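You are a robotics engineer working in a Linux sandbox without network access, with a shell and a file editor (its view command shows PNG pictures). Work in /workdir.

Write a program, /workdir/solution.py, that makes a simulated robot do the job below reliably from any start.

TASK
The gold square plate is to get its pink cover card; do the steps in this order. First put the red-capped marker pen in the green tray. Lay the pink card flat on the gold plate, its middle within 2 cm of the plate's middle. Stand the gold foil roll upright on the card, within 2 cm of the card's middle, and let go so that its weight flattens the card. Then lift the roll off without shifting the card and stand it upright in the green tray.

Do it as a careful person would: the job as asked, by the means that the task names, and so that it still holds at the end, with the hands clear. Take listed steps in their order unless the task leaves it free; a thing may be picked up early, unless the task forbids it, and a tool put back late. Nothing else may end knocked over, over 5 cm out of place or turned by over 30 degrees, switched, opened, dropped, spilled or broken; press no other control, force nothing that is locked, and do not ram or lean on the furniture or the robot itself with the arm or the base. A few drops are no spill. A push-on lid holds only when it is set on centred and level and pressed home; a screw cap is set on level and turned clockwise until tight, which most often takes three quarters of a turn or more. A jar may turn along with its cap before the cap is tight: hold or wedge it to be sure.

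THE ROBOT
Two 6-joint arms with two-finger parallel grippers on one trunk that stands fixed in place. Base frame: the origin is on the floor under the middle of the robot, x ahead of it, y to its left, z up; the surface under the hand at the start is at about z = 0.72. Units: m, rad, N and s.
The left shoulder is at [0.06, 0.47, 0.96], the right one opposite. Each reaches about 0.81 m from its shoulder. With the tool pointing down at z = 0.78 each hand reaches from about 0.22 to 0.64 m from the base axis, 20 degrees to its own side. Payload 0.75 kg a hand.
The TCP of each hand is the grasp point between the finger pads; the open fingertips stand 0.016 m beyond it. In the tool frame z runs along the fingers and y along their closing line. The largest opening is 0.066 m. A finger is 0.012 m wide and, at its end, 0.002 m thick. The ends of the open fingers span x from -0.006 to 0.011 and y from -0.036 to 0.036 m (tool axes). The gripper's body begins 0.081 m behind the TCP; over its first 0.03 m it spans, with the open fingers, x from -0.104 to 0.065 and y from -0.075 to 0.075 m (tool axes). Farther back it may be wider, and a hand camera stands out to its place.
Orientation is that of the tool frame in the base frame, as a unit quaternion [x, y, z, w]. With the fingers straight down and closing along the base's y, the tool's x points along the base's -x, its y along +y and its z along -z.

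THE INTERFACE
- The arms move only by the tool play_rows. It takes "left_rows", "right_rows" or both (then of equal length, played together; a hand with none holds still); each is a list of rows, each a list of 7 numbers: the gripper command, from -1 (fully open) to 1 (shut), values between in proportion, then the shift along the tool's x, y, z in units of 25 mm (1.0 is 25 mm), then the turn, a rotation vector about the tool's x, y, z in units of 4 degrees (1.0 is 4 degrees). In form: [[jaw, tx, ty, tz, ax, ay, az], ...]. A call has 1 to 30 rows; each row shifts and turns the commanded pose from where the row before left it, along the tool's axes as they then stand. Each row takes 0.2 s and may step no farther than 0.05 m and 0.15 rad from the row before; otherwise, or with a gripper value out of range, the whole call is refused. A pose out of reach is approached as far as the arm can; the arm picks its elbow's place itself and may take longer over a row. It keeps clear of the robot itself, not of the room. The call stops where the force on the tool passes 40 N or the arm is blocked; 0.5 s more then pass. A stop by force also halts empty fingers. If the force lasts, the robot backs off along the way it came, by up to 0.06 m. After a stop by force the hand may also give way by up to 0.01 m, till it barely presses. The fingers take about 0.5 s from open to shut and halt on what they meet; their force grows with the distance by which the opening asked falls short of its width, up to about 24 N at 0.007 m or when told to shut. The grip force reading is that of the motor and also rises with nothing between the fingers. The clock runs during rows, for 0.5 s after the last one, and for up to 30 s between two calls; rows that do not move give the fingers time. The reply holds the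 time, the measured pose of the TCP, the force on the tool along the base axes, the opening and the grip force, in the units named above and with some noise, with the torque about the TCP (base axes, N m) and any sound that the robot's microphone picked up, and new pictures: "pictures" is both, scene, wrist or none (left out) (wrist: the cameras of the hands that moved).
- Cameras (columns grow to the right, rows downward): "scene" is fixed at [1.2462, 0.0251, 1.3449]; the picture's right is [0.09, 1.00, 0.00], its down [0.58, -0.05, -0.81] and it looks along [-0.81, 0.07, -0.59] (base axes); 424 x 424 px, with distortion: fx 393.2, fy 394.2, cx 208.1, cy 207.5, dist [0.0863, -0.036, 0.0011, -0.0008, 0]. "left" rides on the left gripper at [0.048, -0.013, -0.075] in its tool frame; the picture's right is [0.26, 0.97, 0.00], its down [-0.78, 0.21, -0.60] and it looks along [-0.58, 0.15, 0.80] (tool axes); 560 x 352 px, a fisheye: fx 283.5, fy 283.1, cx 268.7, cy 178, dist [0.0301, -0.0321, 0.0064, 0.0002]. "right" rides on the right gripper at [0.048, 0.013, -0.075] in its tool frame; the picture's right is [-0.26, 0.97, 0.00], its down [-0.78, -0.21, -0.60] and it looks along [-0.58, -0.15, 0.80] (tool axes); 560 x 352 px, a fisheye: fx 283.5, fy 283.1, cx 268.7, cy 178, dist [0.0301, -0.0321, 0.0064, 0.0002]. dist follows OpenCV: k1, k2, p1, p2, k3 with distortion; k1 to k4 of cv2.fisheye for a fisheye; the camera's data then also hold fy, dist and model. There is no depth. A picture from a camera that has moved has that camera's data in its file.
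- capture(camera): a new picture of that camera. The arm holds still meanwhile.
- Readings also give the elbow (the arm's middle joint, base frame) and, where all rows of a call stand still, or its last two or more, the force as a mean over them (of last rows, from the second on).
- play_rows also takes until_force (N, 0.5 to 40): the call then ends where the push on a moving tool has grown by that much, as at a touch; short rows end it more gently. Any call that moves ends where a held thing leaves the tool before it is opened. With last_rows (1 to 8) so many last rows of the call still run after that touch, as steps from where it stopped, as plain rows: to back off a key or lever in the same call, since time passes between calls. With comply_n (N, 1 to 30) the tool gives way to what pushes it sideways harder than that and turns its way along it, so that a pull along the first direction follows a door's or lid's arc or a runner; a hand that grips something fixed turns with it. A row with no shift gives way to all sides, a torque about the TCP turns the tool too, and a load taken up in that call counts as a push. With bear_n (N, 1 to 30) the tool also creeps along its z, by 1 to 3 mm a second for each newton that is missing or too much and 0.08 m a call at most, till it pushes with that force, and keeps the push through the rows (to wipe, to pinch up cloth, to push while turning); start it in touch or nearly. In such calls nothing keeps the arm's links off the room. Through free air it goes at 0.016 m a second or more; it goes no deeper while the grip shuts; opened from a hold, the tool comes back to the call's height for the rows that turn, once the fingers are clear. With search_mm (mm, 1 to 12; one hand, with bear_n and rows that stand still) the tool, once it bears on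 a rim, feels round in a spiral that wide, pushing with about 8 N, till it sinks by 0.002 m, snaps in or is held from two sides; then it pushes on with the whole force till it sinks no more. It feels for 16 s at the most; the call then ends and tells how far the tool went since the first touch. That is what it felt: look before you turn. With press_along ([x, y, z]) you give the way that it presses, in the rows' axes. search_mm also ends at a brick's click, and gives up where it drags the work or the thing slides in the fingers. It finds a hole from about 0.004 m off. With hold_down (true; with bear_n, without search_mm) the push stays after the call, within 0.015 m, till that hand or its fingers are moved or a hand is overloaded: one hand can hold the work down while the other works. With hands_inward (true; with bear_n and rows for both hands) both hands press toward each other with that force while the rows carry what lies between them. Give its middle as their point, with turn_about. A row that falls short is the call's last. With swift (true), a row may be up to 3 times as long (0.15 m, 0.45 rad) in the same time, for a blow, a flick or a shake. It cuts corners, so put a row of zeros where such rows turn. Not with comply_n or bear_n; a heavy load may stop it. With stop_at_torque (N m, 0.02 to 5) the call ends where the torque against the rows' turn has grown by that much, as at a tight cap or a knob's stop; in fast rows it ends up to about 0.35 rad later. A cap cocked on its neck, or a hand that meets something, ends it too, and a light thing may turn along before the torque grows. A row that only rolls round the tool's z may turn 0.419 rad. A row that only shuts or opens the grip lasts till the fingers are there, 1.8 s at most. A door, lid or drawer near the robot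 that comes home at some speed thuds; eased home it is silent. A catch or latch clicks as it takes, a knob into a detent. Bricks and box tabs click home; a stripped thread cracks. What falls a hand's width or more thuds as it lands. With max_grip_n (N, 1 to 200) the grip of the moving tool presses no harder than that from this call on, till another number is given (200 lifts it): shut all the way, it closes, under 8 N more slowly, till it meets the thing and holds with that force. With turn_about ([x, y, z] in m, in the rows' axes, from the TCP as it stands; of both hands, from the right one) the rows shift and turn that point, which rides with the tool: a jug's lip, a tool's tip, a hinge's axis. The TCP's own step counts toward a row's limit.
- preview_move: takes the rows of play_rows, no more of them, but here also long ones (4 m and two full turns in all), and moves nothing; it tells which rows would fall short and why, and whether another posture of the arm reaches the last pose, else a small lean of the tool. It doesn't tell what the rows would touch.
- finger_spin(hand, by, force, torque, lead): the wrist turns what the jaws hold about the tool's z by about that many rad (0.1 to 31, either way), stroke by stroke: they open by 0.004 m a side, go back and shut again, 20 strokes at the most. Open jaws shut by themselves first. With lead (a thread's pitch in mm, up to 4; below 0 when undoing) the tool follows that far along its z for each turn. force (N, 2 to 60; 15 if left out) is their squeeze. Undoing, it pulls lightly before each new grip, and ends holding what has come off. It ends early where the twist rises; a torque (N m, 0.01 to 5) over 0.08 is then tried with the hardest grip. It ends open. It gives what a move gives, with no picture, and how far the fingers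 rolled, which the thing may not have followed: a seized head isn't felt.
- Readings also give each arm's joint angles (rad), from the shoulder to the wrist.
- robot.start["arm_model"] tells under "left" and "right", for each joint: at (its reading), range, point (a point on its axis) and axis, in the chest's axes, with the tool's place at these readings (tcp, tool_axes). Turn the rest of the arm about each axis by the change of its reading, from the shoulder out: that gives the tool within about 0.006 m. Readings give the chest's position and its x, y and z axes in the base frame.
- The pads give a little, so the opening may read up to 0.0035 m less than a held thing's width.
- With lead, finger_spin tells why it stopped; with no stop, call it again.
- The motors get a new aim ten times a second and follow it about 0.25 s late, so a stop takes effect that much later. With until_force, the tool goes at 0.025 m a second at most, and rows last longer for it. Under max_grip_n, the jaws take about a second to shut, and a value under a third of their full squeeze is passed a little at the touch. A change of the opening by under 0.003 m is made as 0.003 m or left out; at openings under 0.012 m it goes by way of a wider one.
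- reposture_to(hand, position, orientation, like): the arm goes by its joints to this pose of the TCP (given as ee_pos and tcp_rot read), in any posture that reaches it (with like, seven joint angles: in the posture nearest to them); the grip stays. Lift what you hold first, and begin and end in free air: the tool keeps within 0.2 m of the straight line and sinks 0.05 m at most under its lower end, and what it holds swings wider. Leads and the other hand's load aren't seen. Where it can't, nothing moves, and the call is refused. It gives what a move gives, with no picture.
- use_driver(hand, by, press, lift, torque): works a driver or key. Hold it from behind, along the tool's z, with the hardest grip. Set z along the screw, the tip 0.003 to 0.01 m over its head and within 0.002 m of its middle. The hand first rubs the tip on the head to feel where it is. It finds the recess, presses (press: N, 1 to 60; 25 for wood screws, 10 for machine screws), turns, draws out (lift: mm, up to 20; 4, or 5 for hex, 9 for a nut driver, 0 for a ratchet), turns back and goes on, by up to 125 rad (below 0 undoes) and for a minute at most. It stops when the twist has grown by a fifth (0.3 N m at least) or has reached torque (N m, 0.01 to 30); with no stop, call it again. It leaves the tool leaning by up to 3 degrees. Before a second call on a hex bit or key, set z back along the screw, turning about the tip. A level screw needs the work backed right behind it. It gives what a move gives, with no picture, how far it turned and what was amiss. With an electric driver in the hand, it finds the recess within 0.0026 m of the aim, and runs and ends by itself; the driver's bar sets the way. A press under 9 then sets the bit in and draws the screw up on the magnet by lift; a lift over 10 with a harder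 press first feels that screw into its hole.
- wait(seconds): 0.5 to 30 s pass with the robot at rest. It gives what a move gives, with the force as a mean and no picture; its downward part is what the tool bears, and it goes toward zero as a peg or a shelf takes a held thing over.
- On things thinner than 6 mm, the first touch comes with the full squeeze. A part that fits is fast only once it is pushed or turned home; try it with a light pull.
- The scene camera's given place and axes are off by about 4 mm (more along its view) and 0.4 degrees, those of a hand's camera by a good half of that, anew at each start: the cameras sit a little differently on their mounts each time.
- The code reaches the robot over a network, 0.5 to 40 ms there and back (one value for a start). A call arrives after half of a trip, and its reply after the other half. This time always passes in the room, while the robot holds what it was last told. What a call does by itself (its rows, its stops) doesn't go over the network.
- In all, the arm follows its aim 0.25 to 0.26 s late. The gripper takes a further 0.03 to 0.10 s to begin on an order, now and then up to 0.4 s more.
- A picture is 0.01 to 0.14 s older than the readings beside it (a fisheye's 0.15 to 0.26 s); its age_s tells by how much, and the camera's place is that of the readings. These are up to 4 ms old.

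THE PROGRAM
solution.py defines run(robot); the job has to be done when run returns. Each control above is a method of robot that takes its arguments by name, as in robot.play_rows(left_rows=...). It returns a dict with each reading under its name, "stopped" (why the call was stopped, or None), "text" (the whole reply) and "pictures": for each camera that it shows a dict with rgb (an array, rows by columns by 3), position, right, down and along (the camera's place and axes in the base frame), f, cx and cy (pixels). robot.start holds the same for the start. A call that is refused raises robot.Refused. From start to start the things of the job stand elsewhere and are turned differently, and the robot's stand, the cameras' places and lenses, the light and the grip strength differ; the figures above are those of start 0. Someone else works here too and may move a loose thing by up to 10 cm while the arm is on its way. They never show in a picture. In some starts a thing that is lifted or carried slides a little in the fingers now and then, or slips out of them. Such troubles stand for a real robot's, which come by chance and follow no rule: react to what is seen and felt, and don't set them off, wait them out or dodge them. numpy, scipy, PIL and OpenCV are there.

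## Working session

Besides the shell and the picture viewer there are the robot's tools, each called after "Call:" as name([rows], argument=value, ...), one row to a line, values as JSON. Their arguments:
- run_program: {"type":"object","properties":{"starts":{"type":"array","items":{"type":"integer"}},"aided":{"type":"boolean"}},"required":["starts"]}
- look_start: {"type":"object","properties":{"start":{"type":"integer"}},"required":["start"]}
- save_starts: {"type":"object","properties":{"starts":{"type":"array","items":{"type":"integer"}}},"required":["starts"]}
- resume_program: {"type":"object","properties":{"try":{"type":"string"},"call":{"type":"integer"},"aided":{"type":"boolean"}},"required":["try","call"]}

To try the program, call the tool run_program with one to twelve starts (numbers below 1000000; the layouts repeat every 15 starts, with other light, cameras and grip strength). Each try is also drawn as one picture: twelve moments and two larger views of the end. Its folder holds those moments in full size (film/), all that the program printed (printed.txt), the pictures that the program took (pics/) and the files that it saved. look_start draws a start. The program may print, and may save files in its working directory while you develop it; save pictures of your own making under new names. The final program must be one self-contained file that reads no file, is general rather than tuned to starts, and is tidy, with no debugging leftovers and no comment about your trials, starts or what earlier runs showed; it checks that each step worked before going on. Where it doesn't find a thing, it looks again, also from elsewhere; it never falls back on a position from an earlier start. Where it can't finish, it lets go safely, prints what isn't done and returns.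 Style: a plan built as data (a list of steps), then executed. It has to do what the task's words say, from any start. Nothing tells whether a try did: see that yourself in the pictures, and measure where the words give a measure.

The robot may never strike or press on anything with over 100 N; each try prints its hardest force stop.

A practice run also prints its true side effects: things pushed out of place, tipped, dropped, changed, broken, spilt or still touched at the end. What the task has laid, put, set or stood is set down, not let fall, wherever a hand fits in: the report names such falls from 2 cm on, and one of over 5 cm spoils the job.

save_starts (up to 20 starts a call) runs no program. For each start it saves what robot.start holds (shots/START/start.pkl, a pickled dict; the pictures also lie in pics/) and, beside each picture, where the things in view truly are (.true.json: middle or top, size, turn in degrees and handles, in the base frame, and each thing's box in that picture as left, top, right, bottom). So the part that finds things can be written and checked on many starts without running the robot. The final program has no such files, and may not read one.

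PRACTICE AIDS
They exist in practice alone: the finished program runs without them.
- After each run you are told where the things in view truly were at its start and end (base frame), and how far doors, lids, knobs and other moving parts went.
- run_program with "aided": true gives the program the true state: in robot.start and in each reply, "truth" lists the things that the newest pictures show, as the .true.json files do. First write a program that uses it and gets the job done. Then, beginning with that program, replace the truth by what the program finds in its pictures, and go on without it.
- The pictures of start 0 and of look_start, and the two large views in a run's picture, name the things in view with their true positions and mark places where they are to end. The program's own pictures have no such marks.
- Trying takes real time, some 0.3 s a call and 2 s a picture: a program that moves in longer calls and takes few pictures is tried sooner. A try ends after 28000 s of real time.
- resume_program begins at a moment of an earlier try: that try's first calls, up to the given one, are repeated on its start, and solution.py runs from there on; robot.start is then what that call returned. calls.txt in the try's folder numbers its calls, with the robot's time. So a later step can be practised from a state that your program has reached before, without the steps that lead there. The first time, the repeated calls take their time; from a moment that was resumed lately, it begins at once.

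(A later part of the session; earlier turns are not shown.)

```bash
cd /workdir; cat src/a_geometry.py; cat src/d_planner.py
```

```text
"""Cover the gold plate with the pink card, press it with the foil roll, and tidy pen and roll into the tray.

The scene camera keeps a model of where the things are. Before each grip and each release the hand's
own camera finds where the fingers truly are in that model. The job itself is PLAN, at the end.
"""
import itertools
from collections import namedtuple
from functools import partial

import cv2
import numpy as np
from scipy.spatial import ConvexHull, KDTree
from scipy.spatial.transform import Rotation

# ---------------------------------------------------------------- geometry

TABLE = 0.72
UP = np.array([0.0, 0.0, 1.0])
deg = np.radians


class Trouble(Exception):
    """A step did not go as it should; the robot looks again and tries anew."""


class Pose:
    """A place p and a rotation matrix R, or a whole array of them."""

    def __init__(self, p=(0, 0, 0), R=np.eye(3)):
        self.p, self.R = np.array(p, float), np.array(R, float)

    def __matmul__(self, other):
        return Pose(self.p + (self.R @ other.p[..., None])[..., 0], self.R @ other.R)

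    def __getitem__(self, index):
        return Pose(self.p[index], self.R[index])

    def inv(self):
        return Pose(-self.p @ self.R, self.R.T)

    def place(self, points):
        return points @ np.swapaxes(self.R, -1, -2) + self.p[..., None, :]

    def local(self, points):
        return (points - self.p) @ self.R

    def moved(self, shift, turn=None):
        """Shifted, and turned about its own origin, both along the outer axes."""
        return Pose(self.p + shift, self.R if turn is None else rotation(turn) @ self.R)

    def offset(self, other):
        """The shift and the turn, as six numbers, that take the other pose to this one."""
        return np.r_[self.p - other.p, Rotation.from_matrix(self.R @ other.R.T).as_rotvec()]

    def near(self, other, shift, turn):
        offset = self.offset(other)
        return norm(offset[:3]) < shift and norm(offset[3:]) < turn

    @property
    def yaw(self):
        return bearing(self.R[..., 0])


def rotation(vector):
    return cv2.Rodrigues(np.array(vector, float))[0]


def about(axis, angle):
    i, j = (axis + 1) % 3, (axis + 2) % 3
    R = np.zeros(np.shape(angle) + (3, 3))
    R[..., axis, axis] = 1
    R[..., i, i] = R[..., j, j] = np.cos(angle)
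    R[..., j, i], R[..., i, j] = np.sin(angle), -np.sin(angle)
    return R


rot_x, rot_y, rot_z = (partial(about, axis) for axis in range(3))


def pointing(heading, dip, roll=0.0):
    """Tool axes: fingers toward the heading, dipped below level; at roll 0 they close level, camera below."""
    return rot_z(heading) @ rot_y(np.pi / 2 + dip) @ rot_z(roll)


def norm(vectors):
    return np.linalg.norm(vectors, axis=-1)


def unit(vectors):
    return vectors / np.maximum(norm(vectors), 1e-12)[..., None]


def bearing(vectors):
    return np.arctan2(vectors[..., 1], vectors[..., 0])


def apart(a, b):
    """Distance between points as seen from above."""
    return norm(a[..., :2] - b[..., :2])


def excess(value, start, scale):
    """A cost that is nil up to start and reaches 1 a scale farther on; a scale below 0 counts downward."""
    return np.maximum((value - start) / scale, 0) ** 2


def block(*axes):
    """All combinations of the given values, one to a row."""
    return np.array(list(itertools.product(*axes)), float).reshape(-1, len(axes))


def rounded(length, width, corner, z):
    """Points round a level rectangle with round corners."""
    angles = np.concatenate([np.linspace(k, k + 1, 4) * np.pi / 2 for k in range(4)])
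    signs = np.repeat([[1, 1], [-1, 1], [-1, -1], [1, -1]], 4, axis=0)
    xy = signs * [length / 2 - corner, width / 2 - corner] + corner * np.c_[np.cos(angles), np.sin(angles)]
    return np.c_[xy, np.full(len(xy), z)]


def turned(profile, sides=24):
    """Points on a body turned about z, from (z, radius) pairs."""
    angles = np.arange(sides) * 2 * np.pi / sides
    return np.vstack([np.c_[r * np.cos(angles), r * np.sin(angles), np.full(sides, z)] for z, r in profile])


# ---------------------------------------------------------------- the things

GREY = 0
COLOURS = PINK, GOLD, GREEN, RED, WHITE = range(1, 6)

# half: half of the size; parts: convex pieces with their colours; yaws: the turns that look different.
Shape = namedtuple('Shape', 'half parts yaws saturation')
SHAPES = {
    'tray': Shape(np.array([0.125, 0.090, 0.0175]),
                  [(GREEN, np.vstack([rounded(0.250, 0.180, 0.015, 0.0175), rounded(0.250, 0.180, 0.015, 0.0145),
                                      rounded(0.230, 0.160, 0.010, -0.0175)]))],
                  deg([0, 45, 90, 135]), (0.2, 1.0)),
    'card': Shape(np.array([0.0635, 0.038, 0.001]),
                  [(PINK, block((-0.0635, 0.0635), (-0.038, 0.038), (-0.0008, 0.0008)))],
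                  deg([0, 45, 90, 135]), (0.1, 1.0)),
    'roll': Shape(np.array([0.028, 0.028, 0.0415]),
                  [(GOLD, turned([(-0.0405, 0.028), (0.0405, 0.028)]))],
                  deg([0]), (0.56, 1.0)),
    'plate': Shape(np.array([0.043, 0.043, 0.0045]),
                   [(GOLD, np.vstack([rounded(0.086, 0.086, 0.004, -0.0045), rounded(0.086, 0.086, 0.004, 0.002),
                                      rounded(0.082, 0.082, 0.003, 0.0045)]))],
                   deg([0, 30, 60]), (0.1, 0.62)),
    'pen': Shape(np.array([0.0675, 0.009, 0.009]),
                 [(RED, np.vstack([turned([(0.0203, 0.009), (0.0633, 0.009), (0.0675, 0.007)], 16)[:, [2, 0, 1]],
                                   block((0.024, 0.061), [-0.0106], (-0.002, 0.002))])),
                  (RED, turned([(-0.0675, 0.008), (-0.060, 0.0086)], 16)[:, [2, 0, 1]]),
                  (WHITE, turned([(-0.060, 0.0086), (0.0183, 0.0086)], 16)[:, [2, 0, 1]])],
                 deg(range(0, 360, 45)), (0.0, 1.0)),
}
BODY = {name: np.vstack([points for _, points in shape.parts]) for name, shape in SHAPES.items()}
SURFACE = {'pen': turned([(along, 0.009) for along in np.linspace(-0.0675, 0.0675, 10)], 4)[:, [2, 0, 1]],
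           'card': block(np.linspace(-0.0635, 0.0635, 7), np.linspace(-0.038, 0.038, 5), [0]),
           'roll': turned([(along, 0.028) for along in np.linspace(-0.0415, 0.0415, 4)], 12)}
AXIS = {'pen': 0, 'roll': 2}
ROLL_TOP = TABLE + 2 * SHAPES['roll'].half[2]
TRAY_FLOOR = TABLE + 0.004
TRAY_MOUTH = rounded(0.228, 0.158, 0.010, 0.0175)
TRAY_INSIDE = np.array([0.111, 0.076])


def upright(pose):
    return abs(pose.R[2, 2]) > np.cos(deg(10))


def span(name, pose):
    """The heights of a thing's lowest and highest points."""
    half, up = SHAPES[name].half, np.abs(pose.R[2])
    reach = half @ up
    if name in AXIS:
        reach = half[AXIS[name]] * up[AXIS[name]] + half[1] * norm(np.delete(up, AXIS[name]))
    return pose.p[2] - reach, pose.p[2] + reach


def gap(name, pose, points):
    """Distance of points from a thing; below zero inside it. The tray counts as its four walls."""
    local, half = np.abs(pose.local(points)), SHAPES[name].half
    beyond = local - half
    if name == 'roll':
        beyond[..., 0], beyond[..., 1] = norm(local[..., :2]) - half[0], -1
    if name == 'tray':
        inner = (TRAY_INSIDE - local[..., :2]).min(-1)
        beyond[..., 0] = np.where(inner > 0, inner, beyond[..., 0])
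    return norm(np.maximum(beyond, 0)) + np.minimum(beyond.max(-1), 0)


def in_tray(things, points):
    return (np.abs(things['tray'].local(points)[..., :2]) < TRAY_INSIDE + 0.004).all(-1)


def support(name, spot, things):
    """The height of the table, or of what lies on it and would bear a thing whose middle is over that spot."""
    height = TABLE
    bearers = {'card': ('plate',), 'roll': ('plate', 'card'), 'pen': ('plate', 'card')}.get(name, ())
    for other in set(bearers) & set(things):
        if things[other].p[2] < TABLE + 0.02 and gap(other, things[other], np.r_[spot[:2], things[other].p[2]]) < 0:
            height = max(height, span(other, things[other])[1])
    if bearers and 'tray' in things and in_tray(things, spot):
        height = max(height, TRAY_FLOOR)
    return height


def on_roll(name, pose):
    return name == 'card' and abs(pose.p[2] - ROLL_TOP) < 0.005


def roll_under(card, things):
    return gap('card', card, things['roll'].p + SHAPES['roll'].half[2] * UP) < 0.004


# ---------------------------------------------------------------- the hand's shape, in the tool frame

OPEN = 0.066
FINGER = np.array([[9.5, 0, 16], [0, 0, 16], [9.5, 2, 16], [0, 2, 16],
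                   [21, 4.5, -36], [21, 23, -36], [-24, 6, -52], [-18, 24, -52]]) / 1000
KNUCKLE = np.vstack([block((0.028, -0.010), (0.005, 0.025), (-0.042, -0.056)),
                     block((0.016, -0.030), (0.005, 0.030), (-0.056, -0.081))])
HAND_BODY = [block((-0.028, 0.028), (-0.075, -0.04, 0.0, 0.04, 0.075), (-0.081, -0.111)),
             block((0.030, 0.068), (-0.03, 0.0, 0.03), (-0.075, -0.115)),
             block((-0.060, -0.104), (-0.025, 0.025), (-0.081, -0.130)),
             block((-0.038, 0.038), (-0.038, 0.038), (-0.12, -0.16, -0.20, -0.23))]
# Straight edges of an open finger, by which a hand's camera finds how it sits on its mount.
FINGER_EDGES = np.array([[[-0.2, 32.7, 15.1], [-19.3, 37.9, -38.9]], [[8.6, 35.2, 16.7], [17.3, 52.0, -25.1]],
                         [[9.6, 32.8, 15.0], [0.8, 32.6, 14.8]], [[3.2, 35.0, -4.5], [9.8, 37.2, -34.0]]]) / 1000


def finger_parts(opening):
    return [(part + [0, opening / 2, 0]) * [1, side, 1] for side in (1, -1) for part in (FINGER, KNUCKLE)]


def filled(corners):
    """A convex part's corners with the points midway between them."""
    return np.unique((corners[:, None] + corners).reshape(-1, 3) / 2, axis=0)


def finger_points(opening):
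    points = np.vstack([filled(FINGER), KNUCKLE]) + [0, opening / 2, 0]
    return np.vstack([points, points * [1, -1, 1]])


BODY_POINTS = np.vstack(HAND_BODY)
PAD = np.array([0.004, 0.0, 0.008])


# ---------------------------------------------------------------- ways to hold and to set down each thing

def pen_grips(things, arm):
    """Across the barrel, the fingertips just over what it lies on."""
    along, heading, dip, lean, roll = block((-0.02, 0, 0.02), (0, np.pi), deg([90, 78, 67, 58]),
                                            deg([0, -10, 10, -20, 20]), (0, np.pi)).T
    pen = things['pen']
    R = rot_z(pen.yaw) @ rot_x(lean) @ pointing(heading, dip, roll)
    hands = Pose(pen.p + np.outer(along, pen.R[:, 0]), R) @ Pose([-PAD[0], 0, 0])
    tips = hands.place(finger_points(0.026))[..., 2].min(1)
    hands = hands.moved(((span('pen', pen)[0] + 0.002 - tips) / R[:, 2, 2])[:, None] * R[..., 2])
    return hands, (along / 0.03) ** 2 + (lean / deg(12)) ** 2 + excess(dip, deg(80), -deg(35))


def card_grips(things, arm):
    """By its faces where it overhangs, the fingers nearly level and the camera above the card."""
    end, along, across, heading, dip = block((-1, 1), (0.039, 0.045, 0.051), (-0.018, -0.009, 0, 0.009, 0.018),
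                                             deg(range(-90, 91, 10)), deg([6, 11])).T
    tip, back = np.c_[-along, across], -np.c_[np.cos(heading), np.sin(heading)]
    depth = ((SHAPES['card'].half[:2] - tip * np.sign(back)) / np.maximum(np.abs(back), 1e-6)).min(1)
    card = things['card'] @ Pose(R=rot_z((end < 0) * np.pi))
    hands = card @ Pose(np.c_[tip, 0 * end], pointing(heading, dip, arm.sense * np.pi / 2)) @ Pose([-PAD[0], 0, -0.016])
    if 'roll' in things:
        far_rim = ((things['roll'].p - hands.p) * unit(hands.R[..., 2] * [1, 1, 0])).sum(1) + SHAPES['roll'].half[0]
        hands.p[:, 2] = things['card'].p[2] + np.maximum(far_rim, 0.016) * np.tan(dip) + 0.001
    cost = (1.2 * np.sin(heading) ** 2 + 0.6 * np.sin(2 * heading) ** 2 + excess(depth, 0.024, 0.012)
            + excess(depth, 0.018, -0.006) + dip + 0.3 * (np.abs(across) + along) / 0.02)
    return hands, np.where(things['card'].p[2] > TABLE + 0.05, cost, np.inf)


def roll_grips(things, arm):
    """Across its diameter: standing, above its middle, so that it hangs upright; lying, aslant from one end."""
    roll = things['roll']
    if upright(roll):
        heading, dip, spin = block(deg(range(0, 360, 10)), deg([45, 52, 60, 70, 80, 90]), (0, np.pi)).T
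        hands = Pose(roll.p + 0.014 * UP, pointing(heading, dip, spin)) @ Pose(-PAD)
        return hands, ((dip - deg(65)) / deg(35)) ** 2 + 0.3 * spin
    end, dip, lean, spin = block((0, np.pi), deg(range(20, 66, 5)), deg(range(-30, 31, 10)), (0, np.pi)).T
    along = Pose(roll.p, rot_z(bearing(roll.R[:, 2]) + end))
    hands = along @ Pose([-0.005, 0, 0], rot_x(lean) @ pointing(0, dip, spin)) @ Pose(-PAD)
    clear = hands.place(finger_points(OPEN))[..., 2].min(1) > span('roll', roll)[0] + 0.004
    return hands, np.where(clear, (lean / deg(25)) ** 2, np.inf)


def seated(name, inside):
    """A thing's pose in the tool frame once the jaws have centred it and squared it to their faces."""
    axis = inside.R[:, AXIS.get(name, 2)]
    squared = unit(axis * [1, 0, 1]) if name in AXIS else np.array([0, np.sign(axis[1]), 0])
    return inside.moved([0, -inside.p[1], 0], np.cross(axis, squared))


def spun(rests, costs, angles, extra, things):
    """A round thing may be set down turned about x: the pen to any side, the roll on either end."""
    index, turn = block(range(len(costs)), range(len(angles))).astype(int).T
    return rests[index] @ Pose(R=rot_x(angles[turn])), costs[index] + np.array(extra)[turn]


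def leaned(rests, costs, things):
    """The card is brought down tilted, on its far edge, as the hand is too deep to hold it level so low."""
    index, side, tilt = block(range(len(costs)), range(4), deg([26, 30, 35, 41])).T
    index, half = index.astype(int), SHAPES['card'].half
    outward = rot_z(side * np.pi / 2)
    edge = outward[..., 0] * half
    R = outward @ rot_y(tilt) @ np.swapaxes(outward, 1, 2)
    cards = rests[index] @ Pose(edge, R) @ Pose(-edge)
    points = cards.place(block(np.linspace(-1, 1, 21), np.linspace(-1, 1, 13), [-1]) * half)
    plate = things['plate']
    over_plate = gap('plate', plate, points * [1, 1, 0] + plate.p * UP) < 0.002
    spare = (points[..., 2] - np.where(over_plate, span('plate', plate)[1], TABLE)).min(1)
    return cards.moved(-spare[:, None] * UP), costs[index] + ((tilt - deg(24)) / deg(12)) ** 2


# opening: on the way in and out; widths: what a true hold reads; heft: its weight, in rolls; press: how far past its
# place the soft arm is led to be sure that it is borne; slide: how far it may shift along and about the tool's axes.
Handling = namedtuple('Handling', 'grips attitudes opening widths heft press slide')
HANDLING = {
    'pen': Handling(pen_grips, partial(spun, angles=deg([0, -12, 12, -24, 24]), extra=[0, 0.4, 0.4, 1.2, 1.2]),
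                    0.040, (0.011, 0.022), 0.0, 0.001, np.r_[0.001, 0.0007, 0.001, deg([2, 3, 2])]),
    'card': Handling(card_grips, leaned,
                     OPEN, (0.0004, 0.0035), 0.0, 0.0, np.r_[0.003, 0.001, 0.003, deg([1.5, 6, 1.5])]),
    'roll': Handling(roll_grips, partial(spun, angles=deg([0, 180]), extra=[0, 0]),
                     OPEN, (0.048, 0.060), 1.0, 0.004, np.r_[0.0015, 0.0007, 0.0015, deg([1.5, 4, 1.5])]),
}
APPROACH, HOVER = 0.08, 0.025


def backed_off(name, hands, distance):
    """The hand drawn back from a thing that it has let go: level from under the card, else steeply upward."""
    return hands.moved(-distance * unit(hands.R[..., 2] * [1, 1, 0 if name == 'card' else 1.6]))


# ---------------------------------------------------------------- places: resting poses with their costs

def standing(name, spots, yaws):
    index, yaw = block(range(len(spots)), yaws).T
    return Pose(spots[index.astype(int)] + SHAPES[name].half[2] * UP, rot_z(yaw))


def on_middle_of(bearer, things, name, arm):
    rests = standing(name, np.array([[*things[bearer].p[:2], span(bearer, things[bearer])[1]]]), deg(range(0, 360, 8)))
    return rests, excess(room_round(name, rests, things, bearer, 'plate'), 0.02, -0.015)


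def inside_tray(things, name, arm):
    tray = things['tray']
    spots = tray.place(block(np.linspace(-0.072, 0.072, 9), np.linspace(-0.038, 0.038, 5), [TRAY_FLOOR - tray.p[2]]))
    rests = standing(name, spots, tray.yaw + deg(range(0, 360, 15)))
    room = room_round(name, rests, things)
    cost = excess(room, 0.028, -0.016)
    if name == 'pen':
        cost += 0.6 * np.clip(1 - np.abs(((tray.p - rests.p) * rests.R[..., 1]).sum(1)) / 0.04, 0, 1)
    fits = (room > 0.009) & in_tray(things, rests.place(BODY[name])).all(1)
    return rests[fits], cost[fits]


def within_reach_of(taker, footprints, busy, things, name, arm):
    """Empty table from which an arm can take a thing on. The table is sure to be there between where things stood."""
    spots = block(np.arange(0.2, 0.7, 0.015), np.arange(-0.75, 0.75, 0.015), [TABLE])
    sides = ConvexHull(footprints[:, :2]).equations
    outside = (spots[:, :2] @ sides[:, :2].T + sides[:, 2]).max(1)
    fits = (outside < 0.01) & (apart(spots, taker.shoulder) < 0.69) & (apart(spots, arm.shoulder) < 0.72)
    tree = KDTree(busy[:, :2])
    fits &= tree.query(spots[:, :2])[0] > 0.03
    yaws = deg(range(0, 360, 15))
    rests, outside = standing(name, spots[fits], yaws), np.repeat(outside[fits], len(yaws))
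    reach = 0.69
    if name == 'pen':
        reach = 0.59 + 0.09 * np.cos(rests.yaw - bearing(rests.p - taker.shoulder)) ** 4
    spare = reach - apart(rests.p, taker.shoulder)
    room = np.minimum(tree.query(rests.place(SURFACE[name])[..., :2])[0].min(1), tree.query(rests.p[:, :2])[0] - 0.025)
    cost = (excess(spare, 0.07, -0.05) + excess(outside, -0.04, 0.035) + excess(room, 0.035, -0.02)
            + excess(room_round(name, rests, things), 0.06, -0.04) + 2 * apart(rests.p, things[name].p))
    fits = (spare > 0) & (room > 0.006)
    return rests[fits], cost[fits]


# ---------------------------------------------------------------- choosing among them

def room_to(things, points, *ignored):
    """The least distance of each set of points from the things and from the shelf on the robot's stand."""
    shelf = np.stack([points[..., 0] - 0.19, np.abs(points[..., 1]) - 0.6, points[..., 2] - 0.83], -1)
    gaps = [gap(name, pose, points) for name, pose in things.items() if name not in ignored]
    return np.min(gaps + [norm(np.maximum(shelf, 0))], 0).min(-1)


def room_round(name, poses, things, *ignored):
    return room_to(things, poses.place(SURFACE[name]), name, *ignored)


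def hand_room(hands, opening, things, name):
    """The room round the hand; its fingers may come up to the named thing and down to the table."""
    body = hands.place(BODY_POINTS)
    return np.minimum.reduce([room_to(things, hands.place(finger_points(opening)), name), room_to(things, body) - 0.004,
                              body[..., 2].min(-1) - TABLE - 0.004])


def cramped(room):
    return np.where(room > 0.006, excess(room, 0.022, -0.012), np.inf)


def cheapest(costs, added, bound=np.inf):
    """The index and total of the cheapest choice, working out the added cost only where it can matter."""
    order, best = np.argsort(costs), None
    for first in range(0, len(order), 40):
        batch = order[first:first + 40]
        batch = batch[costs[batch] < bound]
        if len(batch) == 0:
            break
        totals = costs[batch] + added(batch)
        if totals.min() < bound:
            best, bound = batch[totals.argmin()], totals.min()
    return best, bound


def choose_release(arm, branch, start, name, inside, targets, things, bound=np.inf, inertia=0.25):
    """The best pose for the hand that holds a thing so to set it down, or None, and its cost."""
    poses, costs = targets
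    hands = poses @ inside.inv()
    usable = hands.R[:, 2, 2] < -0.2
    hands, costs = hands[usable], costs[usable]
    q = arm.solve(hands, branch)
    costs = costs + arm.strain(q, HANDLING[name].heft) + inertia * norm(np.nan_to_num(q) - start)
    others = {other: pose for other, pose in things.items() if other != name}

    def added(batch):
        hand = hands[batch]
        ways = [backed_off(name, hand, 0.03), backed_off(name, hand, 0.065), hand.moved(HOVER * UP)]
        postures = [arm.solve(way, branch) for way in ways]
        strain = np.max([arm.strain(p) + 1e3 * (np.abs(p - q[batch]).max(1) > 1) for p in postures], 0)
        opening, bearer = HANDLING[name].opening, 'plate' if name == 'card' else None
        return 0.5 * strain + cramped(np.min([hand_room(way, opening, others, bearer) for way in [hand, *ways[:2]]], 0))

    best, cost = cheapest(costs, added, bound)
    return None if best is None else hands[best], cost


# rest: where the thing is to come to rest.
Route = namedtuple('Route', 'cost arm branch grip place rest', defaults=[None] * 5)
NO_ROUTE = Route(60.0)


def choose_route(arm, name, place, things):
    """The best grip by which this arm can take a thing to a place."""
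    handling, best = HANDLING[name], NO_ROUTE
    targets = handling.attitudes(*place(things, name, arm), things=things)
    grips, grip_costs = handling.grips(things, arm)
    ways = [grips, grips @ Pose([0, 0, -APPROACH / 2]), grips @ Pose([0, 0, -APPROACH]), grips.moved(HOVER * UP)]
    choices = []
    for branch in (1, -1):
        postures = np.array([arm.solve(way, branch) for way in ways])
        costs = grip_costs + arm.strain(postures[0], handling.heft) + 0.5 * arm.strain(postures[1:]).max(0)
        usable = np.flatnonzero(np.isfinite(costs) & (np.ptp(postures, axis=0).max(1) < 1))
        costs = costs[usable] + cramped(np.min([hand_room(way[usable], handling.opening, things, name)
                                                for way in ways[:3]], 0, initial=1.0))
        choices += [(cost, branch, i, postures[0, i]) for cost, i in zip(costs, usable)]
    for cost, branch, i, q in sorted(choices, key=lambda choice: choice[0]):
        if cost >= best.cost:
            break
        inside = seated(name, grips[i].inv() @ things[name])
        release, more = choose_release(arm, branch, q, name, inside, targets, things, best.cost - cost)
        if release is not None:
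            best = Route(cost + more, arm, branch, grips[i], place, release @ inside)
    return best


# A path may be bent aside at the waist, or drawn in or out at the elbow.
DETOURS = [np.r_[waist, 0, elbow, 0, 0, 0] for waist, elbow in ((0, 0), (0, 0.15), (0.08, 0), (-0.08, 0), (0, -0.1))]


def choose_path(arm, goal, things, load):
    """Joint angles from here to the goal, no higher than is needed to clear all things; load is in the tool frame."""
    points = np.vstack([finger_points(max(arm.width, arm.opening)), BODY_POINTS, load])
    margin = 0.02 if len(load) else 0.035
    ends = np.array([arm.q, goal])
    heights = arm.pose_at(ends).p[:, 2]

    def room(q):
        placed = arm.pose_at(q).place(points)
        return np.minimum(room_to(things, placed), placed[..., 2].min(-1) - TABLE - 0.005)

    def steps(a, b):
        way = arm.pose_at(np.linspace(a, b, 9)).p
        return max(norm(np.diff(way, axis=0)).sum() / 0.03, np.abs(b - a)[3:].sum() / 0.11, np.abs(b - a).max() / 0.1)

    start_room, goal_room = np.minimum(room(ends) - 0.005, margin)
    best, best_spare = None, -np.inf
    tops = np.arange(0.95 if goal[WRIST] * arm.branch < 0 else min(heights.min(), 1.05), 1.12, 0.015)
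    for detour, top in itertools.product(DETOURS, tops):
        a, b = arm.at_height(ends + detour, np.maximum(heights, top))
        shares = eased(steps(a, b))
        across = arm.at_height(a + np.outer(shares, b - a), np.maximum(heights[0] + shares * np.diff(heights), top))
        up, down = (np.linspace(c, d, int(steps(c, d) * 1.5 + 1.5))[1:] for c, d in ((arm.q, a), (b, goal)))
        path = np.vstack([up, across, down, goal])
        tool = arm.pose_at(path).p
        needed = np.minimum(start_room + 0.25 * norm(tool - arm.pose.p), goal_room + 0.25 * norm(tool - tool[-1]))
        spare = (room(path) - np.minimum(needed, margin)).min()
        if spare >= 0:
            return path
        if spare > best_spare:
            best, best_spare = path, spare
    if best_spare < -0.01:
        raise Trouble(f'the {arm.side} arm has no free way')
    return best
```

```bash
cd /workdir; cat src/b_vision.py; cat dev/tail.py; cat dev/build.py; cat dev/ed.py
```

```text
# ---------------------------------------------------------------- pictures

def sample(image, uv):
    """The image's values at sub-pixel places given as (rows, columns, 2)."""
    return cv2.remap(image, uv.astype(np.float32), None, cv2.INTER_LINEAR, borderMode=cv2.BORDER_REPLICATE)


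def grown(mask, pixels):
    disc = cv2.getStructuringElement(cv2.MORPH_ELLIPSE, (2 * pixels + 1, 2 * pixels + 1))
    return cv2.dilate(mask.astype(np.uint8), disc) > 0


def opened(mask, pixels):
    """A mask without its thin parts."""
    return grown(~grown(~mask, pixels), pixels)


def distance_to(mask):
    return cv2.distanceTransform((~mask).astype(np.uint8), cv2.DIST_L2, 3)


def linked(mask, seeds):
    """The blobs of a mask that meet the seeds."""
    _, blobs = cv2.connectedComponents(mask.astype(np.uint8))
    return mask & np.isin(blobs, blobs[seeds])


def in_work_area(points):
    return (points[..., 0] > 0.1) & (points[..., 0] < 0.95) & (np.abs(points[..., 1]) < 1.0)


class Lens:
    """Turns pixels into rays of the camera's own frame, and back."""

    def __init__(self, picture):
        self.fisheye = picture['model'] == 'fisheye'
        self.f, self.dist = picture['f'], np.array(picture['dist'], float)
        self.K = np.array([[self.f, 0, picture['cx']], [0, picture['fy'], picture['cy']], [0, 0, 1]])
        self.shape = picture['rgb'].shape[:2]

    def rays(self, uv):
        undistort = cv2.fisheye.undistortPoints if self.fisheye else cv2.undistortPoints
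        xy = undistort(np.array(uv, float).reshape(-1, 1, 2), self.K, self.dist)[:, 0]
        return unit(np.c_[xy, np.ones(len(xy))])

    def pixels(self, points):
        k, off_axis = self.dist, np.maximum(np.hypot(points[:, 0], points[:, 1]), 1e-9)
        angle = np.arctan2(off_axis, points[:, 2])
        if self.fisheye:
            a2 = np.minimum(angle, 1.3) ** 2
            xy = points[:, :2] * (angle * (1 + a2 * np.polyval(k[3::-1], a2)) / off_axis)[:, None]
        else:
            xy = points[:, :2] * (np.tan(np.minimum(angle, 1.3)) / off_axis)[:, None]
            x, y = np.clip(xy, -0.8, 0.8).T
            r2 = x * x + y * y
            xy = xy * (1 + k[0] * r2 + k[1] * r2 ** 2)[:, None] + np.c_[
                2 * k[2] * x * y + k[3] * (r2 + 2 * x * x), k[2] * (r2 + 2 * y * y) + 2 * k[3] * x * y]
        return xy @ self.K[:2, :2] + self.K[:2, 2]


def silhouette(points):
    """The corners, in order, of a convex body's outline as seen from the origin."""
    directions = unit(points)
    pole = unit(directions.mean(0))
    for _ in range(20):
        lean = directions @ pole
        if lean.min() > 0.1:
            break
        pole = unit(pole + 0.2 * directions[lean.argmin()])
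    across = unit(np.cross(pole, [0.6, 0.8, 0.01]))
    flat = directions @ np.c_[across, np.cross(pole, across)] / np.maximum(directions @ pole, 0.02)[:, None]
    return points[cv2.convexHull(flat.astype(np.float32), returnPoints=False)[:, 0]]


def facing_end(roll, camera):
    """The roll's end that is turned to the camera: glare can take its colour away."""
    return turned([(0.0405 * np.sign(roll.local(camera.p)[2]), 0.0262)])


def picture_pose(picture):
    return Pose(picture['position'], np.array([picture['right'], picture['down'], picture['along']]).T)


Outline = namedtuple('Outline', 'rays normals beside')


class View:
    """A picture sorted into the things' colours. A hand's view has a mount: its pose in the tool frame."""

    def __init__(self, picture, camera, blockers, mount=None):
        self.lens, self.camera, self.mount = Lens(picture), camera, mount
        rows, columns = np.indices(self.lens.shape)
        self.hidden = grown(self.mask(blockers, camera), 5)
        self.hidden[[0, 1, -2, -1]] = self.hidden[:, [0, 1, -2, -1]] = True
        if self.lens.fisheye:
            self.hidden |= np.hypot(columns - picture['cx'], rows - picture['cy']) > 1.07 * self.lens.f
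        rgb = cv2.GaussianBlur(picture['rgb'].astype(np.float32), (0, 0), 0.7)
        self.rgb = rgb / self.table_colour(rgb, np.c_[columns[::8, ::8].ravel(), rows[::8, ::8].ravel()])
        self.labels, self.saturation = self.sort_colours()
        self.outlines = {colour: self.trace(colour) for colour in COLOURS}

    def mask(self, bodies, camera):
        """The pixels that convex bodies cover."""
        mask = np.zeros(self.lens.shape, np.uint8)
        for body in bodies:
            corners = silhouette(camera.local(body))
            edges = np.linspace(corners, np.roll(corners, -1, 0), 6, endpoint=False, axis=1).reshape(-1, 3)
            if (unit(edges)[:, 2] > 0.3).any():
                cv2.fillPoly(mask, [np.round(self.lens.pixels(edges) * 8).astype(np.int32)], 1, shift=3)
        return mask > 0

    def on_plane(self, uv, height):
        """Where pixels meet a level plane; far away for those that look above it."""
        rays = self.lens.rays(uv) @ self.camera.R.T
        return self.camera.p + rays * ((height - self.camera.p[2]) / np.minimum(rays[:, 2], -1e-3))[:, None]

    def table_colour(self, rgb, uv):
        uv = uv[~self.hidden[uv[:, 1], uv[:, 0]]]
        on_table = in_work_area(self.on_plane(uv, TABLE))
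        colours = rgb[uv[:, 1], uv[:, 0]] + 1
        dull = (np.ptp(colours, axis=1) < 0.33 * colours.max(1)) & (colours.max(1) < 200)
        colours = colours[next(keep for keep in (dull & on_table, dull, dull | True) if keep.sum() > 30)]
        brightness = colours.mean(1, keepdims=True)
        return (np.median(colours / brightness, 0) * np.median(brightness)).astype(np.float32)

    def sort_colours(self):
        hue, saturation, value = cv2.split(cv2.cvtColor(self.rgb, cv2.COLOR_RGB2HSV))
        chroma = saturation * value
        labels = np.zeros(self.lens.shape, np.uint8)
        labels[(hue > 295) & (hue <= 343) & (saturation > 0.17) & (chroma > 0.22)] = PINK
        labels[(hue > 100) & (hue < 175) & (saturation > 0.22) & (chroma > 0.10)] = GREEN
        red = ((hue > 343) | (hue < 13)) & (saturation > 0.38) & (chroma > 0.3)
        labels[red & ~grown(labels == PINK, 1) | red & (saturation > 0.5)] = RED
        gold = (hue > 17) & (hue < 65) & (saturation > np.where(value > 1.6, 0.1, 0.22)) & (chroma > 0.20)
        labels[gold] = GOLD
        # Foil turns olive in the tray and red on the card, and the cap orange: such hues go with the nearest pure one.
        warm, thin = ((hue > 343) | (hue < 108)) & (saturation > 0.4) & (chroma > 0.08), 2 if self.mount else 1
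        pure_gold = opened(gold & (hue > 26), thin)
        pure_red = opened(red & (saturation > 0.5) & ((hue > 343) | (hue < 5)), thin)
        golden = distance_to(pure_gold) < distance_to(pure_red)
        labels[linked(opened(gold | warm, thin), pure_gold) & golden] = GOLD
        labels[linked(warm | gold, pure_red) & ~golden & ((hue > 343) | (hue < 65))] = RED
        around = cv2.morphologyEx(value, cv2.MORPH_OPEN, np.ones((71, 71) if self.mount else (19, 19)))
        white = np.isin(labels, (GREY, GOLD)) & (saturation < 0.25) & (value > 1.55 * around) & (value > 1.4)
        labels[linked(white, grown(labels == RED, 6 if self.mount else 3))] = WHITE
        if self.mount:
            labels[(labels == RED) & ~linked(labels == RED, opened(labels == RED, 2))] = GREY
        for colour in COLOURS:
            _, blobs, stats, _ = cv2.connectedComponentsWithStats((labels == colour).astype(np.uint8))
            labels[(labels == colour) & (stats[blobs, cv2.CC_STAT_AREA] < 8)] = GREY
        return labels, saturation

    def trace(self, colour):
        """Sub-pixel points along the sharp outer edges of a colour, with their normals and the pixels beside them."""
        mask = (opened(self.labels == colour, 1) if self.mount else self.labels == colour).astype(np.uint8)
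        contours, _ = cv2.findContours(mask, cv2.RETR_EXTERNAL, cv2.CHAIN_APPROX_NONE)
        points = np.vstack([c[::3 if self.mount else 1, 0] for c in contours] + [np.zeros((0, 2), int)])
        points = points[~self.hidden[points[:, 1], points[:, 0]]]
        if len(points) == 0:
            return None
        cv2.drawContours(mask, contours, -1, 1, -1)
        soft = cv2.GaussianBlur(mask.astype(np.float32), (0, 0), 1.8)
        normals = -unit(np.stack([cv2.Sobel(soft, -1, *d)[points[:, 1], points[:, 0]] for d in ((1, 0), (0, 1))], 1))
        line = points[:, None] + normals[:, None] * np.r_[-7, np.arange(-2.0, 3.01, 0.5), 8][:, None]
        profile = sample(self.rgb, line)
        near, far = (norm(profile[:, i] - profile[:, -1 - i]) for i in (1, 0))
        sharp = (near > 0.55 * far) & (near > 0.1 * norm(profile[:, 1]))
        profile = profile[:, 1:-1] - (colour != WHITE) * 0.8 * profile[:, 1:-1].mean(2, keepdims=True)
        step = profile[:, 0] - profile[:, -1]
        share = np.einsum('nkc,nc->nk', profile - profile[:, -1:], step) / ((step ** 2).sum(1)[:, None] + 1e-9)
        edge = points + normals * (0.5 * np.clip(share, 0, 1).sum(1) - 2.25)[:, None]
        outside = np.clip(np.round(line[sharp, -2]).astype(int), 0, np.array(self.lens.shape[::-1]) - 1)
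        rays = self.lens.rays(edge)
        normals = unit(np.cross(self.lens.rays(edge + normals[:, ::-1] * [-1, 1]) - rays, rays))
        return Outline(rays[sharp], normals[sharp], (outside[:, 1], outside[:, 0])) if sharp.any() else None

    def seen_from(self, poses):
        return self.camera if self.mount is None or 'hand' not in poses else poses['hand'] @ self.mount

    def cover(self, name, poses):
        """The pixels that show something which would hide this thing."""
        camera, own = self.seen_from(poses), poses[name]
        cover = np.zeros(self.lens.shape, bool)
        for other in set(poses) & set(SHAPES) - {name}:
            pose, tints = poses[other], [tint for tint, _ in SHAPES[other].parts if tint != SHAPES[name].parts[0][0]]
            sights = np.array([own.p, pose.p]) - camera.p
            sizes = norm(np.array([SHAPES[name].half, SHAPES[other].half])) / norm(sights)
            if norm(np.subtract(*unit(sights))) > sizes.sum():
                continue
            if other == 'tray' and in_tray(poses, own.p):
                cover |= (self.labels == GREEN) & ~self.mask([pose.place(TRAY_MOUTH)], camera)
            elif pose.p[2] > span(name, own)[1] or (np.diff(norm(sights)) < 0 and own.p[2] < span(other, pose)[1]):
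                cover |= np.isin(self.labels, tints) | self.mask([pose.place(BODY[other])], camera)
        return cover

    def evidence(self, name, poses):
        """The share of a thing that should be in sight, and how well the picture bears it out (up to 1)."""
        camera, pose = self.seen_from(poses), poses[name]
        parts = [(colour, pose.place(points)) for colour, points in SHAPES[name].parts if colour != WHITE
                 or self.mount is None]
        wanted = np.max([colour * self.mask([points], camera) for colour, points in parts], 0)
        inside = wanted != GREY
        if inside.sum() < 20:
            return 0.0, 0.0
        coloured = np.isin(self.labels, [colour for colour, _ in parts])
        covered = self.hidden | grown(self.cover(name, poses), 1)
        if name == 'roll' and self.mount:
            covered |= self.mask([pose.place(facing_end(pose, camera))], camera)
        core = inside & ~grown(~inside, 1) & ~covered
        if core.sum() < 15:
            return 0.0, 0.0
        twin = {'roll': 'plate', 'plate': 'roll'}.get(name)
        if twin in poses:
            covered = covered | grown(self.mask([poses[twin].place(BODY[twin])], camera), 3)
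        ring = grown(inside, 5) & ~grown(inside, 2) & ~covered
        match = (self.labels == wanted)[core].mean() - 2 * (coloured[ring].mean() if ring.any() else 0.0)
        lowest, highest = SHAPES[name].saturation
        if (core & coloured).any() and not lowest <= np.median(self.saturation[core & coloured]) <= highest:
            match -= 0.45
        corners = self.lens.pixels(camera.local(np.vstack([points for _, points in parts])))
        framed = ((corners >= 0) & (corners < self.lens.shape[::-1])).all(1).mean()
        return max(framed, 0.2) * core.sum() / (inside & ~grown(~inside, 1)).sum(), match


def finger_contrast(picture, mount):
    """How sharp the picture is across the open fingers' edges, for each trial shift of the camera's mount."""
    lens = Lens(picture)
    ends = np.vstack([FINGER_EDGES, FINGER_EDGES * [1, -1, 1]])
    counts = np.ceil(np.linalg.norm(ends[:, 1] - ends[:, 0], axis=1) / 0.003).astype(int) + 3
    points = np.vstack([np.linspace(a, b, n + 2)[1:-1] for (a, b), n in zip(ends, counts)])
    along = np.repeat(unit(ends[:, 1] - ends[:, 0]), counts, axis=0)
    uv = lens.pixels(mount.local(points))
    normals = unit(lens.pixels(mount.local(points + 0.001 * along)) - uv)[:, ::-1] * [-1, 1]
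    slopes = np.stack([((lens.pixels(mount.local(points - 0.001 * axis)) - uv) * normals).sum(1) / 0.001
                       for axis in np.eye(3)], 1)
    grey = np.log(cv2.GaussianBlur(picture['rgb'].astype(np.float32).mean(2), (0, 0), 1.0) + 12)
    steps = np.arange(-60, 60.1, 0.5)
    profile = sample(grey, uv[:, None] + normals[:, None] * steps[:, None])
    sharpness = np.sqrt(np.abs(np.gradient(profile, axis=1)) + 0.004)
    index = np.clip(np.round((MOUNT_SHIFTS @ slopes.T - steps[0]) * 2).astype(int), 0, len(steps) - 1)
    return sharpness[np.arange(len(points)), index].mean(1)


MOUNT_SHIFTS = block(*[np.arange(-0.008, 0.0081, 0.0005)] * 3)


# ---------------------------------------------------------------- fitting the model to pictures

SHAPE_ERROR = 0.0006


def slack(shift, lift, tilt, turn):
    """How far a pose may be off, as a covariance: sideways and upward in m, tilted and turned in degrees."""
    return np.diag([shift, shift, lift, deg(tilt), deg(tilt), deg(turn)]) ** 2


def resting_slack(name, pose, shift, turn):
    """A resting thing may only slide and turn; a standing roll looks the same however it is turned."""
    return slack(shift, 1e-5, 0.01, 0.01 if name == 'roll' and upright(pose) else turn)


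def match_outline(view, camera, body, outline, side, scale):
    """For outline points: their miss in pixels from a convex body's outline, its normal there and its point.

    The colour lies inside that outline if side is 1, and outside it if side is -1.
    """
    corners = silhouette(camera.local(body))
    following = np.roll(corners, -1, 0)
    normals = unit(np.cross(corners, following))
    normals *= -np.sign((normals @ corners.mean(0)).sum())
    misses = view.lens.f * outline.rays @ normals.T
    agreement = side * outline.normals @ normals.T
    edge = (misses - 6 * scale * (1 - agreement)).argmax(1)
    each = np.arange(len(edge))
    a, b, normal = corners[edge], following[edge], normals[edge]
    across = np.cross(outline.rays, normal)
    from_a, from_b = (a * across).sum(1), (b * across).sum(1)
    point = a + (b - a) * np.clip(from_a / (from_a - from_b + 1e-12), 0, 1)[:, None]
    miss = misses[each, edge]
    distance = np.maximum(np.abs(miss), misses.max(1)) + np.where(agreement[each, edge] < 0.75, 1e3, 0)
    return miss, distance, normal @ camera.R.T, camera.place(point)


Part = namedtuple('Part', 'name points side usable')
Fit = namedtuple('Fit', 'poses slacks score')


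def parts_of_colour(view, colour, poses):
    """The parts that may own a colour's edge points, each with the points at which nothing hides it."""
    parts = [(name, points, 1) for name in poses if name in SHAPES for tint, points in SHAPES[name].parts
             if tint == colour]
    if colour == GOLD and 'roll' in poses and view.mount:
        parts.append(('roll', facing_end(poses['roll'], view.seen_from(poses)), -1))
    return [Part(*part, ~view.cover(part[0], poses)[view.outlines[colour].beside]) for part in parts]


def fit(views, prior, slacks, scales, held=None, start=None):
    """Move the poses named in slacks, 'hand' among them, till the things' outlines lie on the pictures' edges.

    Scales tell, round by round, how many mm off an edge may be. The held thing rides with the hand, and its
    slack is along the hand's axes. Returns the poses, the slack left in them, and how much they explain.
    """
    poses = dict(start or prior)
    columns = {name: slice(6 * i, 6 * i + 6) for i, name in enumerate(slacks)}
    colours = {tint for name in (SHAPES if 'hand' in slacks else slacks) for tint, _ in SHAPES[name].parts}
    pieces = [(view, view.outlines[colour], parts_of_colour(view, colour, poses))
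              for view in views for colour in colours if view.outlines[colour]]
    for scale in scales:
        normal_matrix, gradient, score = np.zeros((6 * len(slacks),) * 2), np.zeros(6 * len(slacks)), 0.0
        for name, spread in slacks.items():
            expected, axes = prior[name], np.eye(3)
            if name == held:
                expected, axes = poses['hand'] @ prior['hand'].inv() @ expected, poses['hand'].R
            axes, offset = np.kron(np.eye(2), axes), poses[name].offset(expected)
            weight = axes @ np.linalg.inv(spread) @ axes.T
            normal_matrix[columns[name], columns[name]] = weight
            gradient[columns[name]] = weight @ offset
            score -= offset @ weight @ offset
        for view, outline, parts in pieces:
            camera = view.seen_from(poses)
            widths = np.clip([0.001 * scale * view.lens.f / norm(poses[part.name].p - camera.p) for part in parts],
                             2 if view.mount else 1, 40)
            matches = [match_outline(view, camera, poses[part.name].place(part.points), outline, part.side, width)
                       for part, width in zip(parts, widths)]
            owner = np.argmin([distance for _, distance, _, _ in matches], 0) if parts else None
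            for i, (part, (miss, distance, normal, point), width) in enumerate(zip(parts, matches, widths)):
                weight = ((owner == i) & part.usable) * np.maximum(1 - (distance / (2.5 * width)) ** 2, 0) ** 2
                score += weight.sum()
                magnified = view.lens.f / norm(point - camera.p)
                weight *= (12 if view.mount else 3) / (weight.sum() + 25)
                weight /= max(1.0, width / 4) ** 2 + (SHAPE_ERROR * magnified) ** 2
                push = -normal * magnified[:, None]
                jacobian = np.zeros((len(miss), len(gradient)))
                for mover, share in ((part.name, 1), ('hand', (part.name == held) - (view.mount is not None))):
                    if mover in slacks:
                        jacobian[:, columns[mover]] = share * np.c_[push, np.cross(point - poses[mover].p, push)]
                normal_matrix += jacobian.T @ (jacobian * weight[:, None])
                gradient += jacobian.T @ (miss * weight)
        step, hand = -np.linalg.solve(normal_matrix, gradient), poses.get('hand')
        for name in slacks:
            poses[name] = poses[name].moved(step[columns[name]][:3], step[columns[name]][3:])
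        if held:
            poses[held] = poses['hand'] @ hand.inv() @ poses[held]
    covariance = np.linalg.inv(normal_matrix)
    return Fit(poses, {name: covariance[part, part] for name, part in columns.items()}, score)


def set_on(height, name, pose):
    return pose.moved((height - span(name, pose)[0]) * UP)


def rested(view, name, pose, things, height=None):
    """Fit a thing that rests on something, from a guess; returns its pose, share in sight and match."""
    for scales in ((22, 15, 9, 6, 4, 2, 2), (4, 3, 2, 2)):
        pose = set_on(height or support(name, pose.p, things), name, pose)
        pose = fit([view], {**things, name: pose}, {name: resting_slack(name, pose, 0.05, 60)}, scales).poses[name]
    return (pose, *view.evidence(name, {**things, name: pose}))


def search(view, name, things):
    """Look all over a picture for a thing, in each way that it can rest; returns its pose or None."""
    others = {other: pose for other, pose in things.items() if other != name}
    shape = SHAPES[name]
    attitudes = list(rot_z(shape.yaws))
    if name == 'roll':
        attitudes += list(rot_z(deg([0, 45, 90, 135])) @ rot_y(np.pi / 2))
    heights = [None, ROLL_TOP] if name == 'card' else [None]
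    mask = view.labels == shape.parts[0][0]
    blobs = [mask]
    if shape.parts[0][0] == GOLD:
        blobs.append(mask & (view.saturation > shape.saturation[0]) & (view.saturation < shape.saturation[1]))
    if name == 'card':
        blobs.append(grown(mask, int(0.035 * view.lens.f / norm(view.camera.p - [0.5, 0, TABLE]))))
    seeds = []
    for blob in blobs:
        _, _, stats, centres = cv2.connectedComponentsWithStats(blob.astype(np.uint8))
        for area, centre in zip(stats[1:, cv2.CC_STAT_AREA], centres[1:]):
            spot = view.on_plane(centre, TABLE + shape.half[2])[0]
            size = area * (norm(spot - view.camera.p) / view.lens.f) ** 2
            if in_work_area(spot) and size > 0.15 * shape.half[0] * shape.half[1] and all(
                    norm(centre - seed) > 3 for _, seed in seeds):
                seeds.append((size, centre))
    best, best_score = None, 0.0
    for (_, centre), height, R in itertools.product(sorted(seeds, key=lambda s: -s[0])[:6], heights, attitudes):
        spot = view.on_plane(centre, (height or TABLE) + shape.half[2])[0]
        pose, share, match = rested(view, name, Pose(spot - (0.042 * R[:, 0] if name == 'pen' else 0), R), others,
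                                    height)
        score = match + 0.2 * share + 0.05 * (pose.R[2, 2] > 0.9)
        borne = height is None or 'roll' not in things or roll_under(pose, things)
        if share > 0.2 and match > 0.65 and score > best_score and borne and in_work_area(pose.p):
            best, best_score = pose, score
    return best


TABLE_SPOTS = block(np.arange(20, 170) * 0.005, np.arange(-170, 170) * 0.005, [TABLE])


def clutter(view, things, before):
    """Which of the table's spots do not look plain and empty; where the view is blocked they stay as before."""
    shade = np.log(cv2.GaussianBlur(view.rgb, (0, 0), 0.8) + 0.15)
    edges = np.hypot(cv2.Sobel(shade, -1, 1, 0), cv2.Sobel(shade, -1, 0, 1)).max(2) / 8
    blocked = view.hidden | grown(view.mask([pose.place(BODY[name]) for name, pose in things.items()], view.camera), 5)
    uv = view.lens.pixels(view.camera.local(TABLE_SPOTS)).reshape(-1, 100, 2)
    blocked, busy = (sample(mask.astype(np.float32), uv).ravel() > 0.3
                     for mask in (blocked, (edges > 0.055) | (view.labels != GREY)))
    return np.where(blocked, before, busy)


# ================================================================ development only
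import pickle as _pickle, time as _time, traceback as _traceback
np.set_printoptions(linewidth=220, suppress=True, precision=1)
_N = {'tray': 'tray', 'card': 'lot card', 'roll': 'foil roll', 'plate': 'blanking plate', 'pen': 'marker pen'}
_LOG, _T, _STATE = [], {}, {'clock': 0.0}


class _Spy:
    def __init__(self, robot):
        self.r, self.start, self.Refused = robot, robot.start, robot.Refused

    def __getattr__(self, name):
        def call(**kw):
            reply = getattr(self.r, name)(**kw)
            _LOG.append(dict(name=name, kw=kw, reply=reply))
            _STATE['clock'] = reply.get('clock', _STATE['clock'])
            for t in reply.get('truth') or []:
                _T[t['name']] = t
            if len(_LOG) > 420:
                raise RuntimeError('too many calls')
            if reply['stopped']:
                print('   STOP', len(_LOG), reply['stopped'])
            return reply
        return call


def _wrap(cls, name, after):
    inner = getattr(cls, name)

    def outer(self, *a, **k):
        before = _time.process_time()
        try:
            return inner(self, *a, **k)
        finally:
            after(self, _time.process_time() - before, *a, **k)
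    setattr(cls, name, outer)


def _say(text):
    _LINES.append(f"  {len(_LOG):3d} {_STATE['clock']:5.1f} {text}")


_print, _LINES = print, []


def print(*words):
    _LINES.append(' '.join(map(str, words)))
    if not _LINES[-1].startswith('Next'):
        _print(len(_LOG), *words)


def _looked(job, dt, arm=None):
    _LOG[-1]['model'] = dict(things={n: (p.p, p.R) for n, p in job.things.items()}, doubtful=set(job.doubtful), load=job.load and (job.load.name, job.load.gripped.p, job.load.gripped.R),
                             arms={a.side: dict(q=a.q.copy(), error=a.error.copy(), pose=(a.pose.p, a.pose.R), mount=(a.mount.p, a.mount.R), width=a.width, doubt=a.doubt.copy()) for a in job.arms})
    out = ''
    for n, p in job.things.items():
        mark = '!' if n in job.doubtful else ''
        out += f' {n}{mark}' + (f"{((p.p - _T[_N[n]]['centre']) * 1000).round().astype(int).tolist()}".replace(' ', '') if _N[n] in _T else f'{(p.p * 1000).round().astype(int).tolist()}'.replace(' ', ''))
    if arm:
        e = arm.pose.offset(arm.chain(arm.q)[2])
        out += f' | {arm.side} off {e[:3] * 1000} {np.degrees(e[3:])} loc {arm.error[8:11] * 1000}'
    if job.load:
        e = job.load.inside.offset(job.load.gripped); n = job.load.name
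        out += f' | slid {e[:3] * 1000} {np.degrees(e[3:])}' + (f" tilt {_T[_N[n]]['tilt']}" if _N[n] in _T else '')
    _say(f'look {dt:.1f}s' + out)


def _moved(arm, dt, pose, **k):
    e = arm.pose.offset(pose)
    _say(f'move {arm.side} to {(pose.p * 1000).round()} err {e[:3] * 1000} {np.degrees(e[3:])} w {arm.width * 1000:.1f}/{arm.squeeze} play {(arm.play[:, 1:3] * 1000).round().ravel()}')


def _travelled(job, dt, arm, pose, branch):
    e = arm.pose.offset(pose)
    _say(f'travel {dt:.1f}s {arm.side} to {(pose.p * 1000).round()} dip {np.degrees(np.arcsin(-pose.R[2, 2])):.0f} err {e[:3] * 1000} {np.degrees(e[3:])} q {arm.q.round(2).tolist()} w {arm.width * 1000:.1f}')


_wrap(Job, 'look', _looked)
_wrap(Arm, 'move', _moved)
_wrap(Job, 'travel', _travelled)
_wrap(Arm, 'set_opening', lambda arm, dt, opening, rows=1: opening != OPEN and _say(f'jaw {opening * 1000:.0f} -> {arm.width * 1000:.1f}/{arm.squeeze}'))
_run = run


_REACHED, _first = 0, first_undone


def first_undone(reached, things):
    return _first(max(reached, _REACHED), things)


def run(robot):
    for camera in ('left', 'right'):
        if camera not in robot.start['pictures']:
            robot.start['pictures'][camera] = robot.capture(camera=camera)['pictures'][camera]
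    for t in robot.start.get('truth') or []:
        _T[t['name']] = t
    try:
        _run(_Spy(robot))
    except Exception:
        print(_traceback.format_exc())
    finally:
        open('dev.txt', 'w').write('\n'.join(_LINES) + '\n')
        _pickle.dump(dict(start=robot.start, log=_LOG), open('log.pkl', 'wb'))
import sys, glob
s=''.join(open(f).read().rstrip('\n')+'\n\n\n' for f in sorted(glob.glob('/workdir/src/[a-z]_*.py'))).rstrip('\n')+'\n'
if len(sys.argv)>1:
    s+=open('/workdir/dev/tail.py').read()
    for extra in sys.argv[2:]: s+='\n'+extra+'\n'
open('/workdir/solution.py','w').write(s); compile(s,'solution.py','exec'); print(s.count('\n'),'lines')
def sub(p,pairs):
    p='/workdir/'+p; s=open(p).read()
    for a,b in pairs:
        assert s.count(a)==1,(p,a,s.count(a))
        s=s.replace(a,b)
    open(p,'w').write(s)
def between(p,a,b=None):
    s=open('/workdir/'+p).read(); i=s.index(a); return s[i:s.index(b,i)] if b else s[i:]
```

```bash
cd /workdir; ls runs/017_start30/pics | tail -12; cat runs/017_start30/pics/128_scene.json; cat dev/t_scene.py | head -60; ls runs | tail -30
```

```text
115_left.json
115_left.png
117_scene.json
117_scene.png
118_left.json
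118_left.png
120_scene.json
120_scene.png
121_left.json
121_left.png
128_scene.json
128_scene.png
{"position": [1.1681, 0.4107, 1.3259], "right": [-0.4669, 0.8843, 0.0], "down": [0.5057, 0.267, -0.8203], "along": [-0.7254, -0.383, -0.5719], "f": 451.6, "cx": 208.1, "cy": 207.5, "fy": 452.7, "dist": [0.0863, -0.036, 0.0011, -0.0008, 0], "model": "radial", "age_s": 0.103}import sys, pickle, json, time
exec(open('src/a_geometry.py').read()+open('src/b_vision.py').read())
np.set_printoptions(linewidth=200, suppress=True, precision=1)
N={'tray':'tray','card':'lot card','roll':'foil roll','plate':'blanking plate','pen':'marker pen'}
for s in range(int(sys.argv[1]),int(sys.argv[2])):
    st=pickle.load(open(f'shots/{s}/start.pkl','rb')); pic=st['pictures']['scene']
    T={t['name']:t for t in json.load(open(f'shots/{s}/pics/000_scene.true.json'))['things']}
    t0=time.time(); v=View(pic,picture_pose(pic),[]); things={}; out=''
    for n in ('tray','card','plate','pen','roll'):
        p=search(v,n,things)
        if p is None: out+=f' | {n} NONE'; continue
        things[n]=p
    errs={n:(p.p-T[N[n]]['centre'])*1000 for n,p in things.items()}
    m=np.median([e for e in errs.values()],0)
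    for n,p in things.items():
        per={'tray':180,'card':180,'plate':90,'pen':360,'roll':1e-9}[n]
        sh,ma=v.evidence(n,things); e=errs[n]-m
        out+=f" | {n} {e[0]:4.1f} {e[1]:4.1f} {e[2]:2.0f} {(np.degrees(p.yaw)-T[N[n]]['yaw']+per/2)%per-per/2:3.0f}d {sh:.2f} {ma:.2f}"
    print(s,f'{time.time()-t0:.1f}s',m[:2],out)
012_start14
012_start6
012_start7
012_start8
012_start9
013_start0
014_start0
015_start0
016_start15
016_start16
016_start17
016_start19
016_start21
016_start23
016_start24
016_start25
016_start26
016_start29
017_start18
017_start20
017_start22
017_start27
017_start28
017_start30
017_start31
017_start32
017_start34
017_start36
017_start39
017_start44
```

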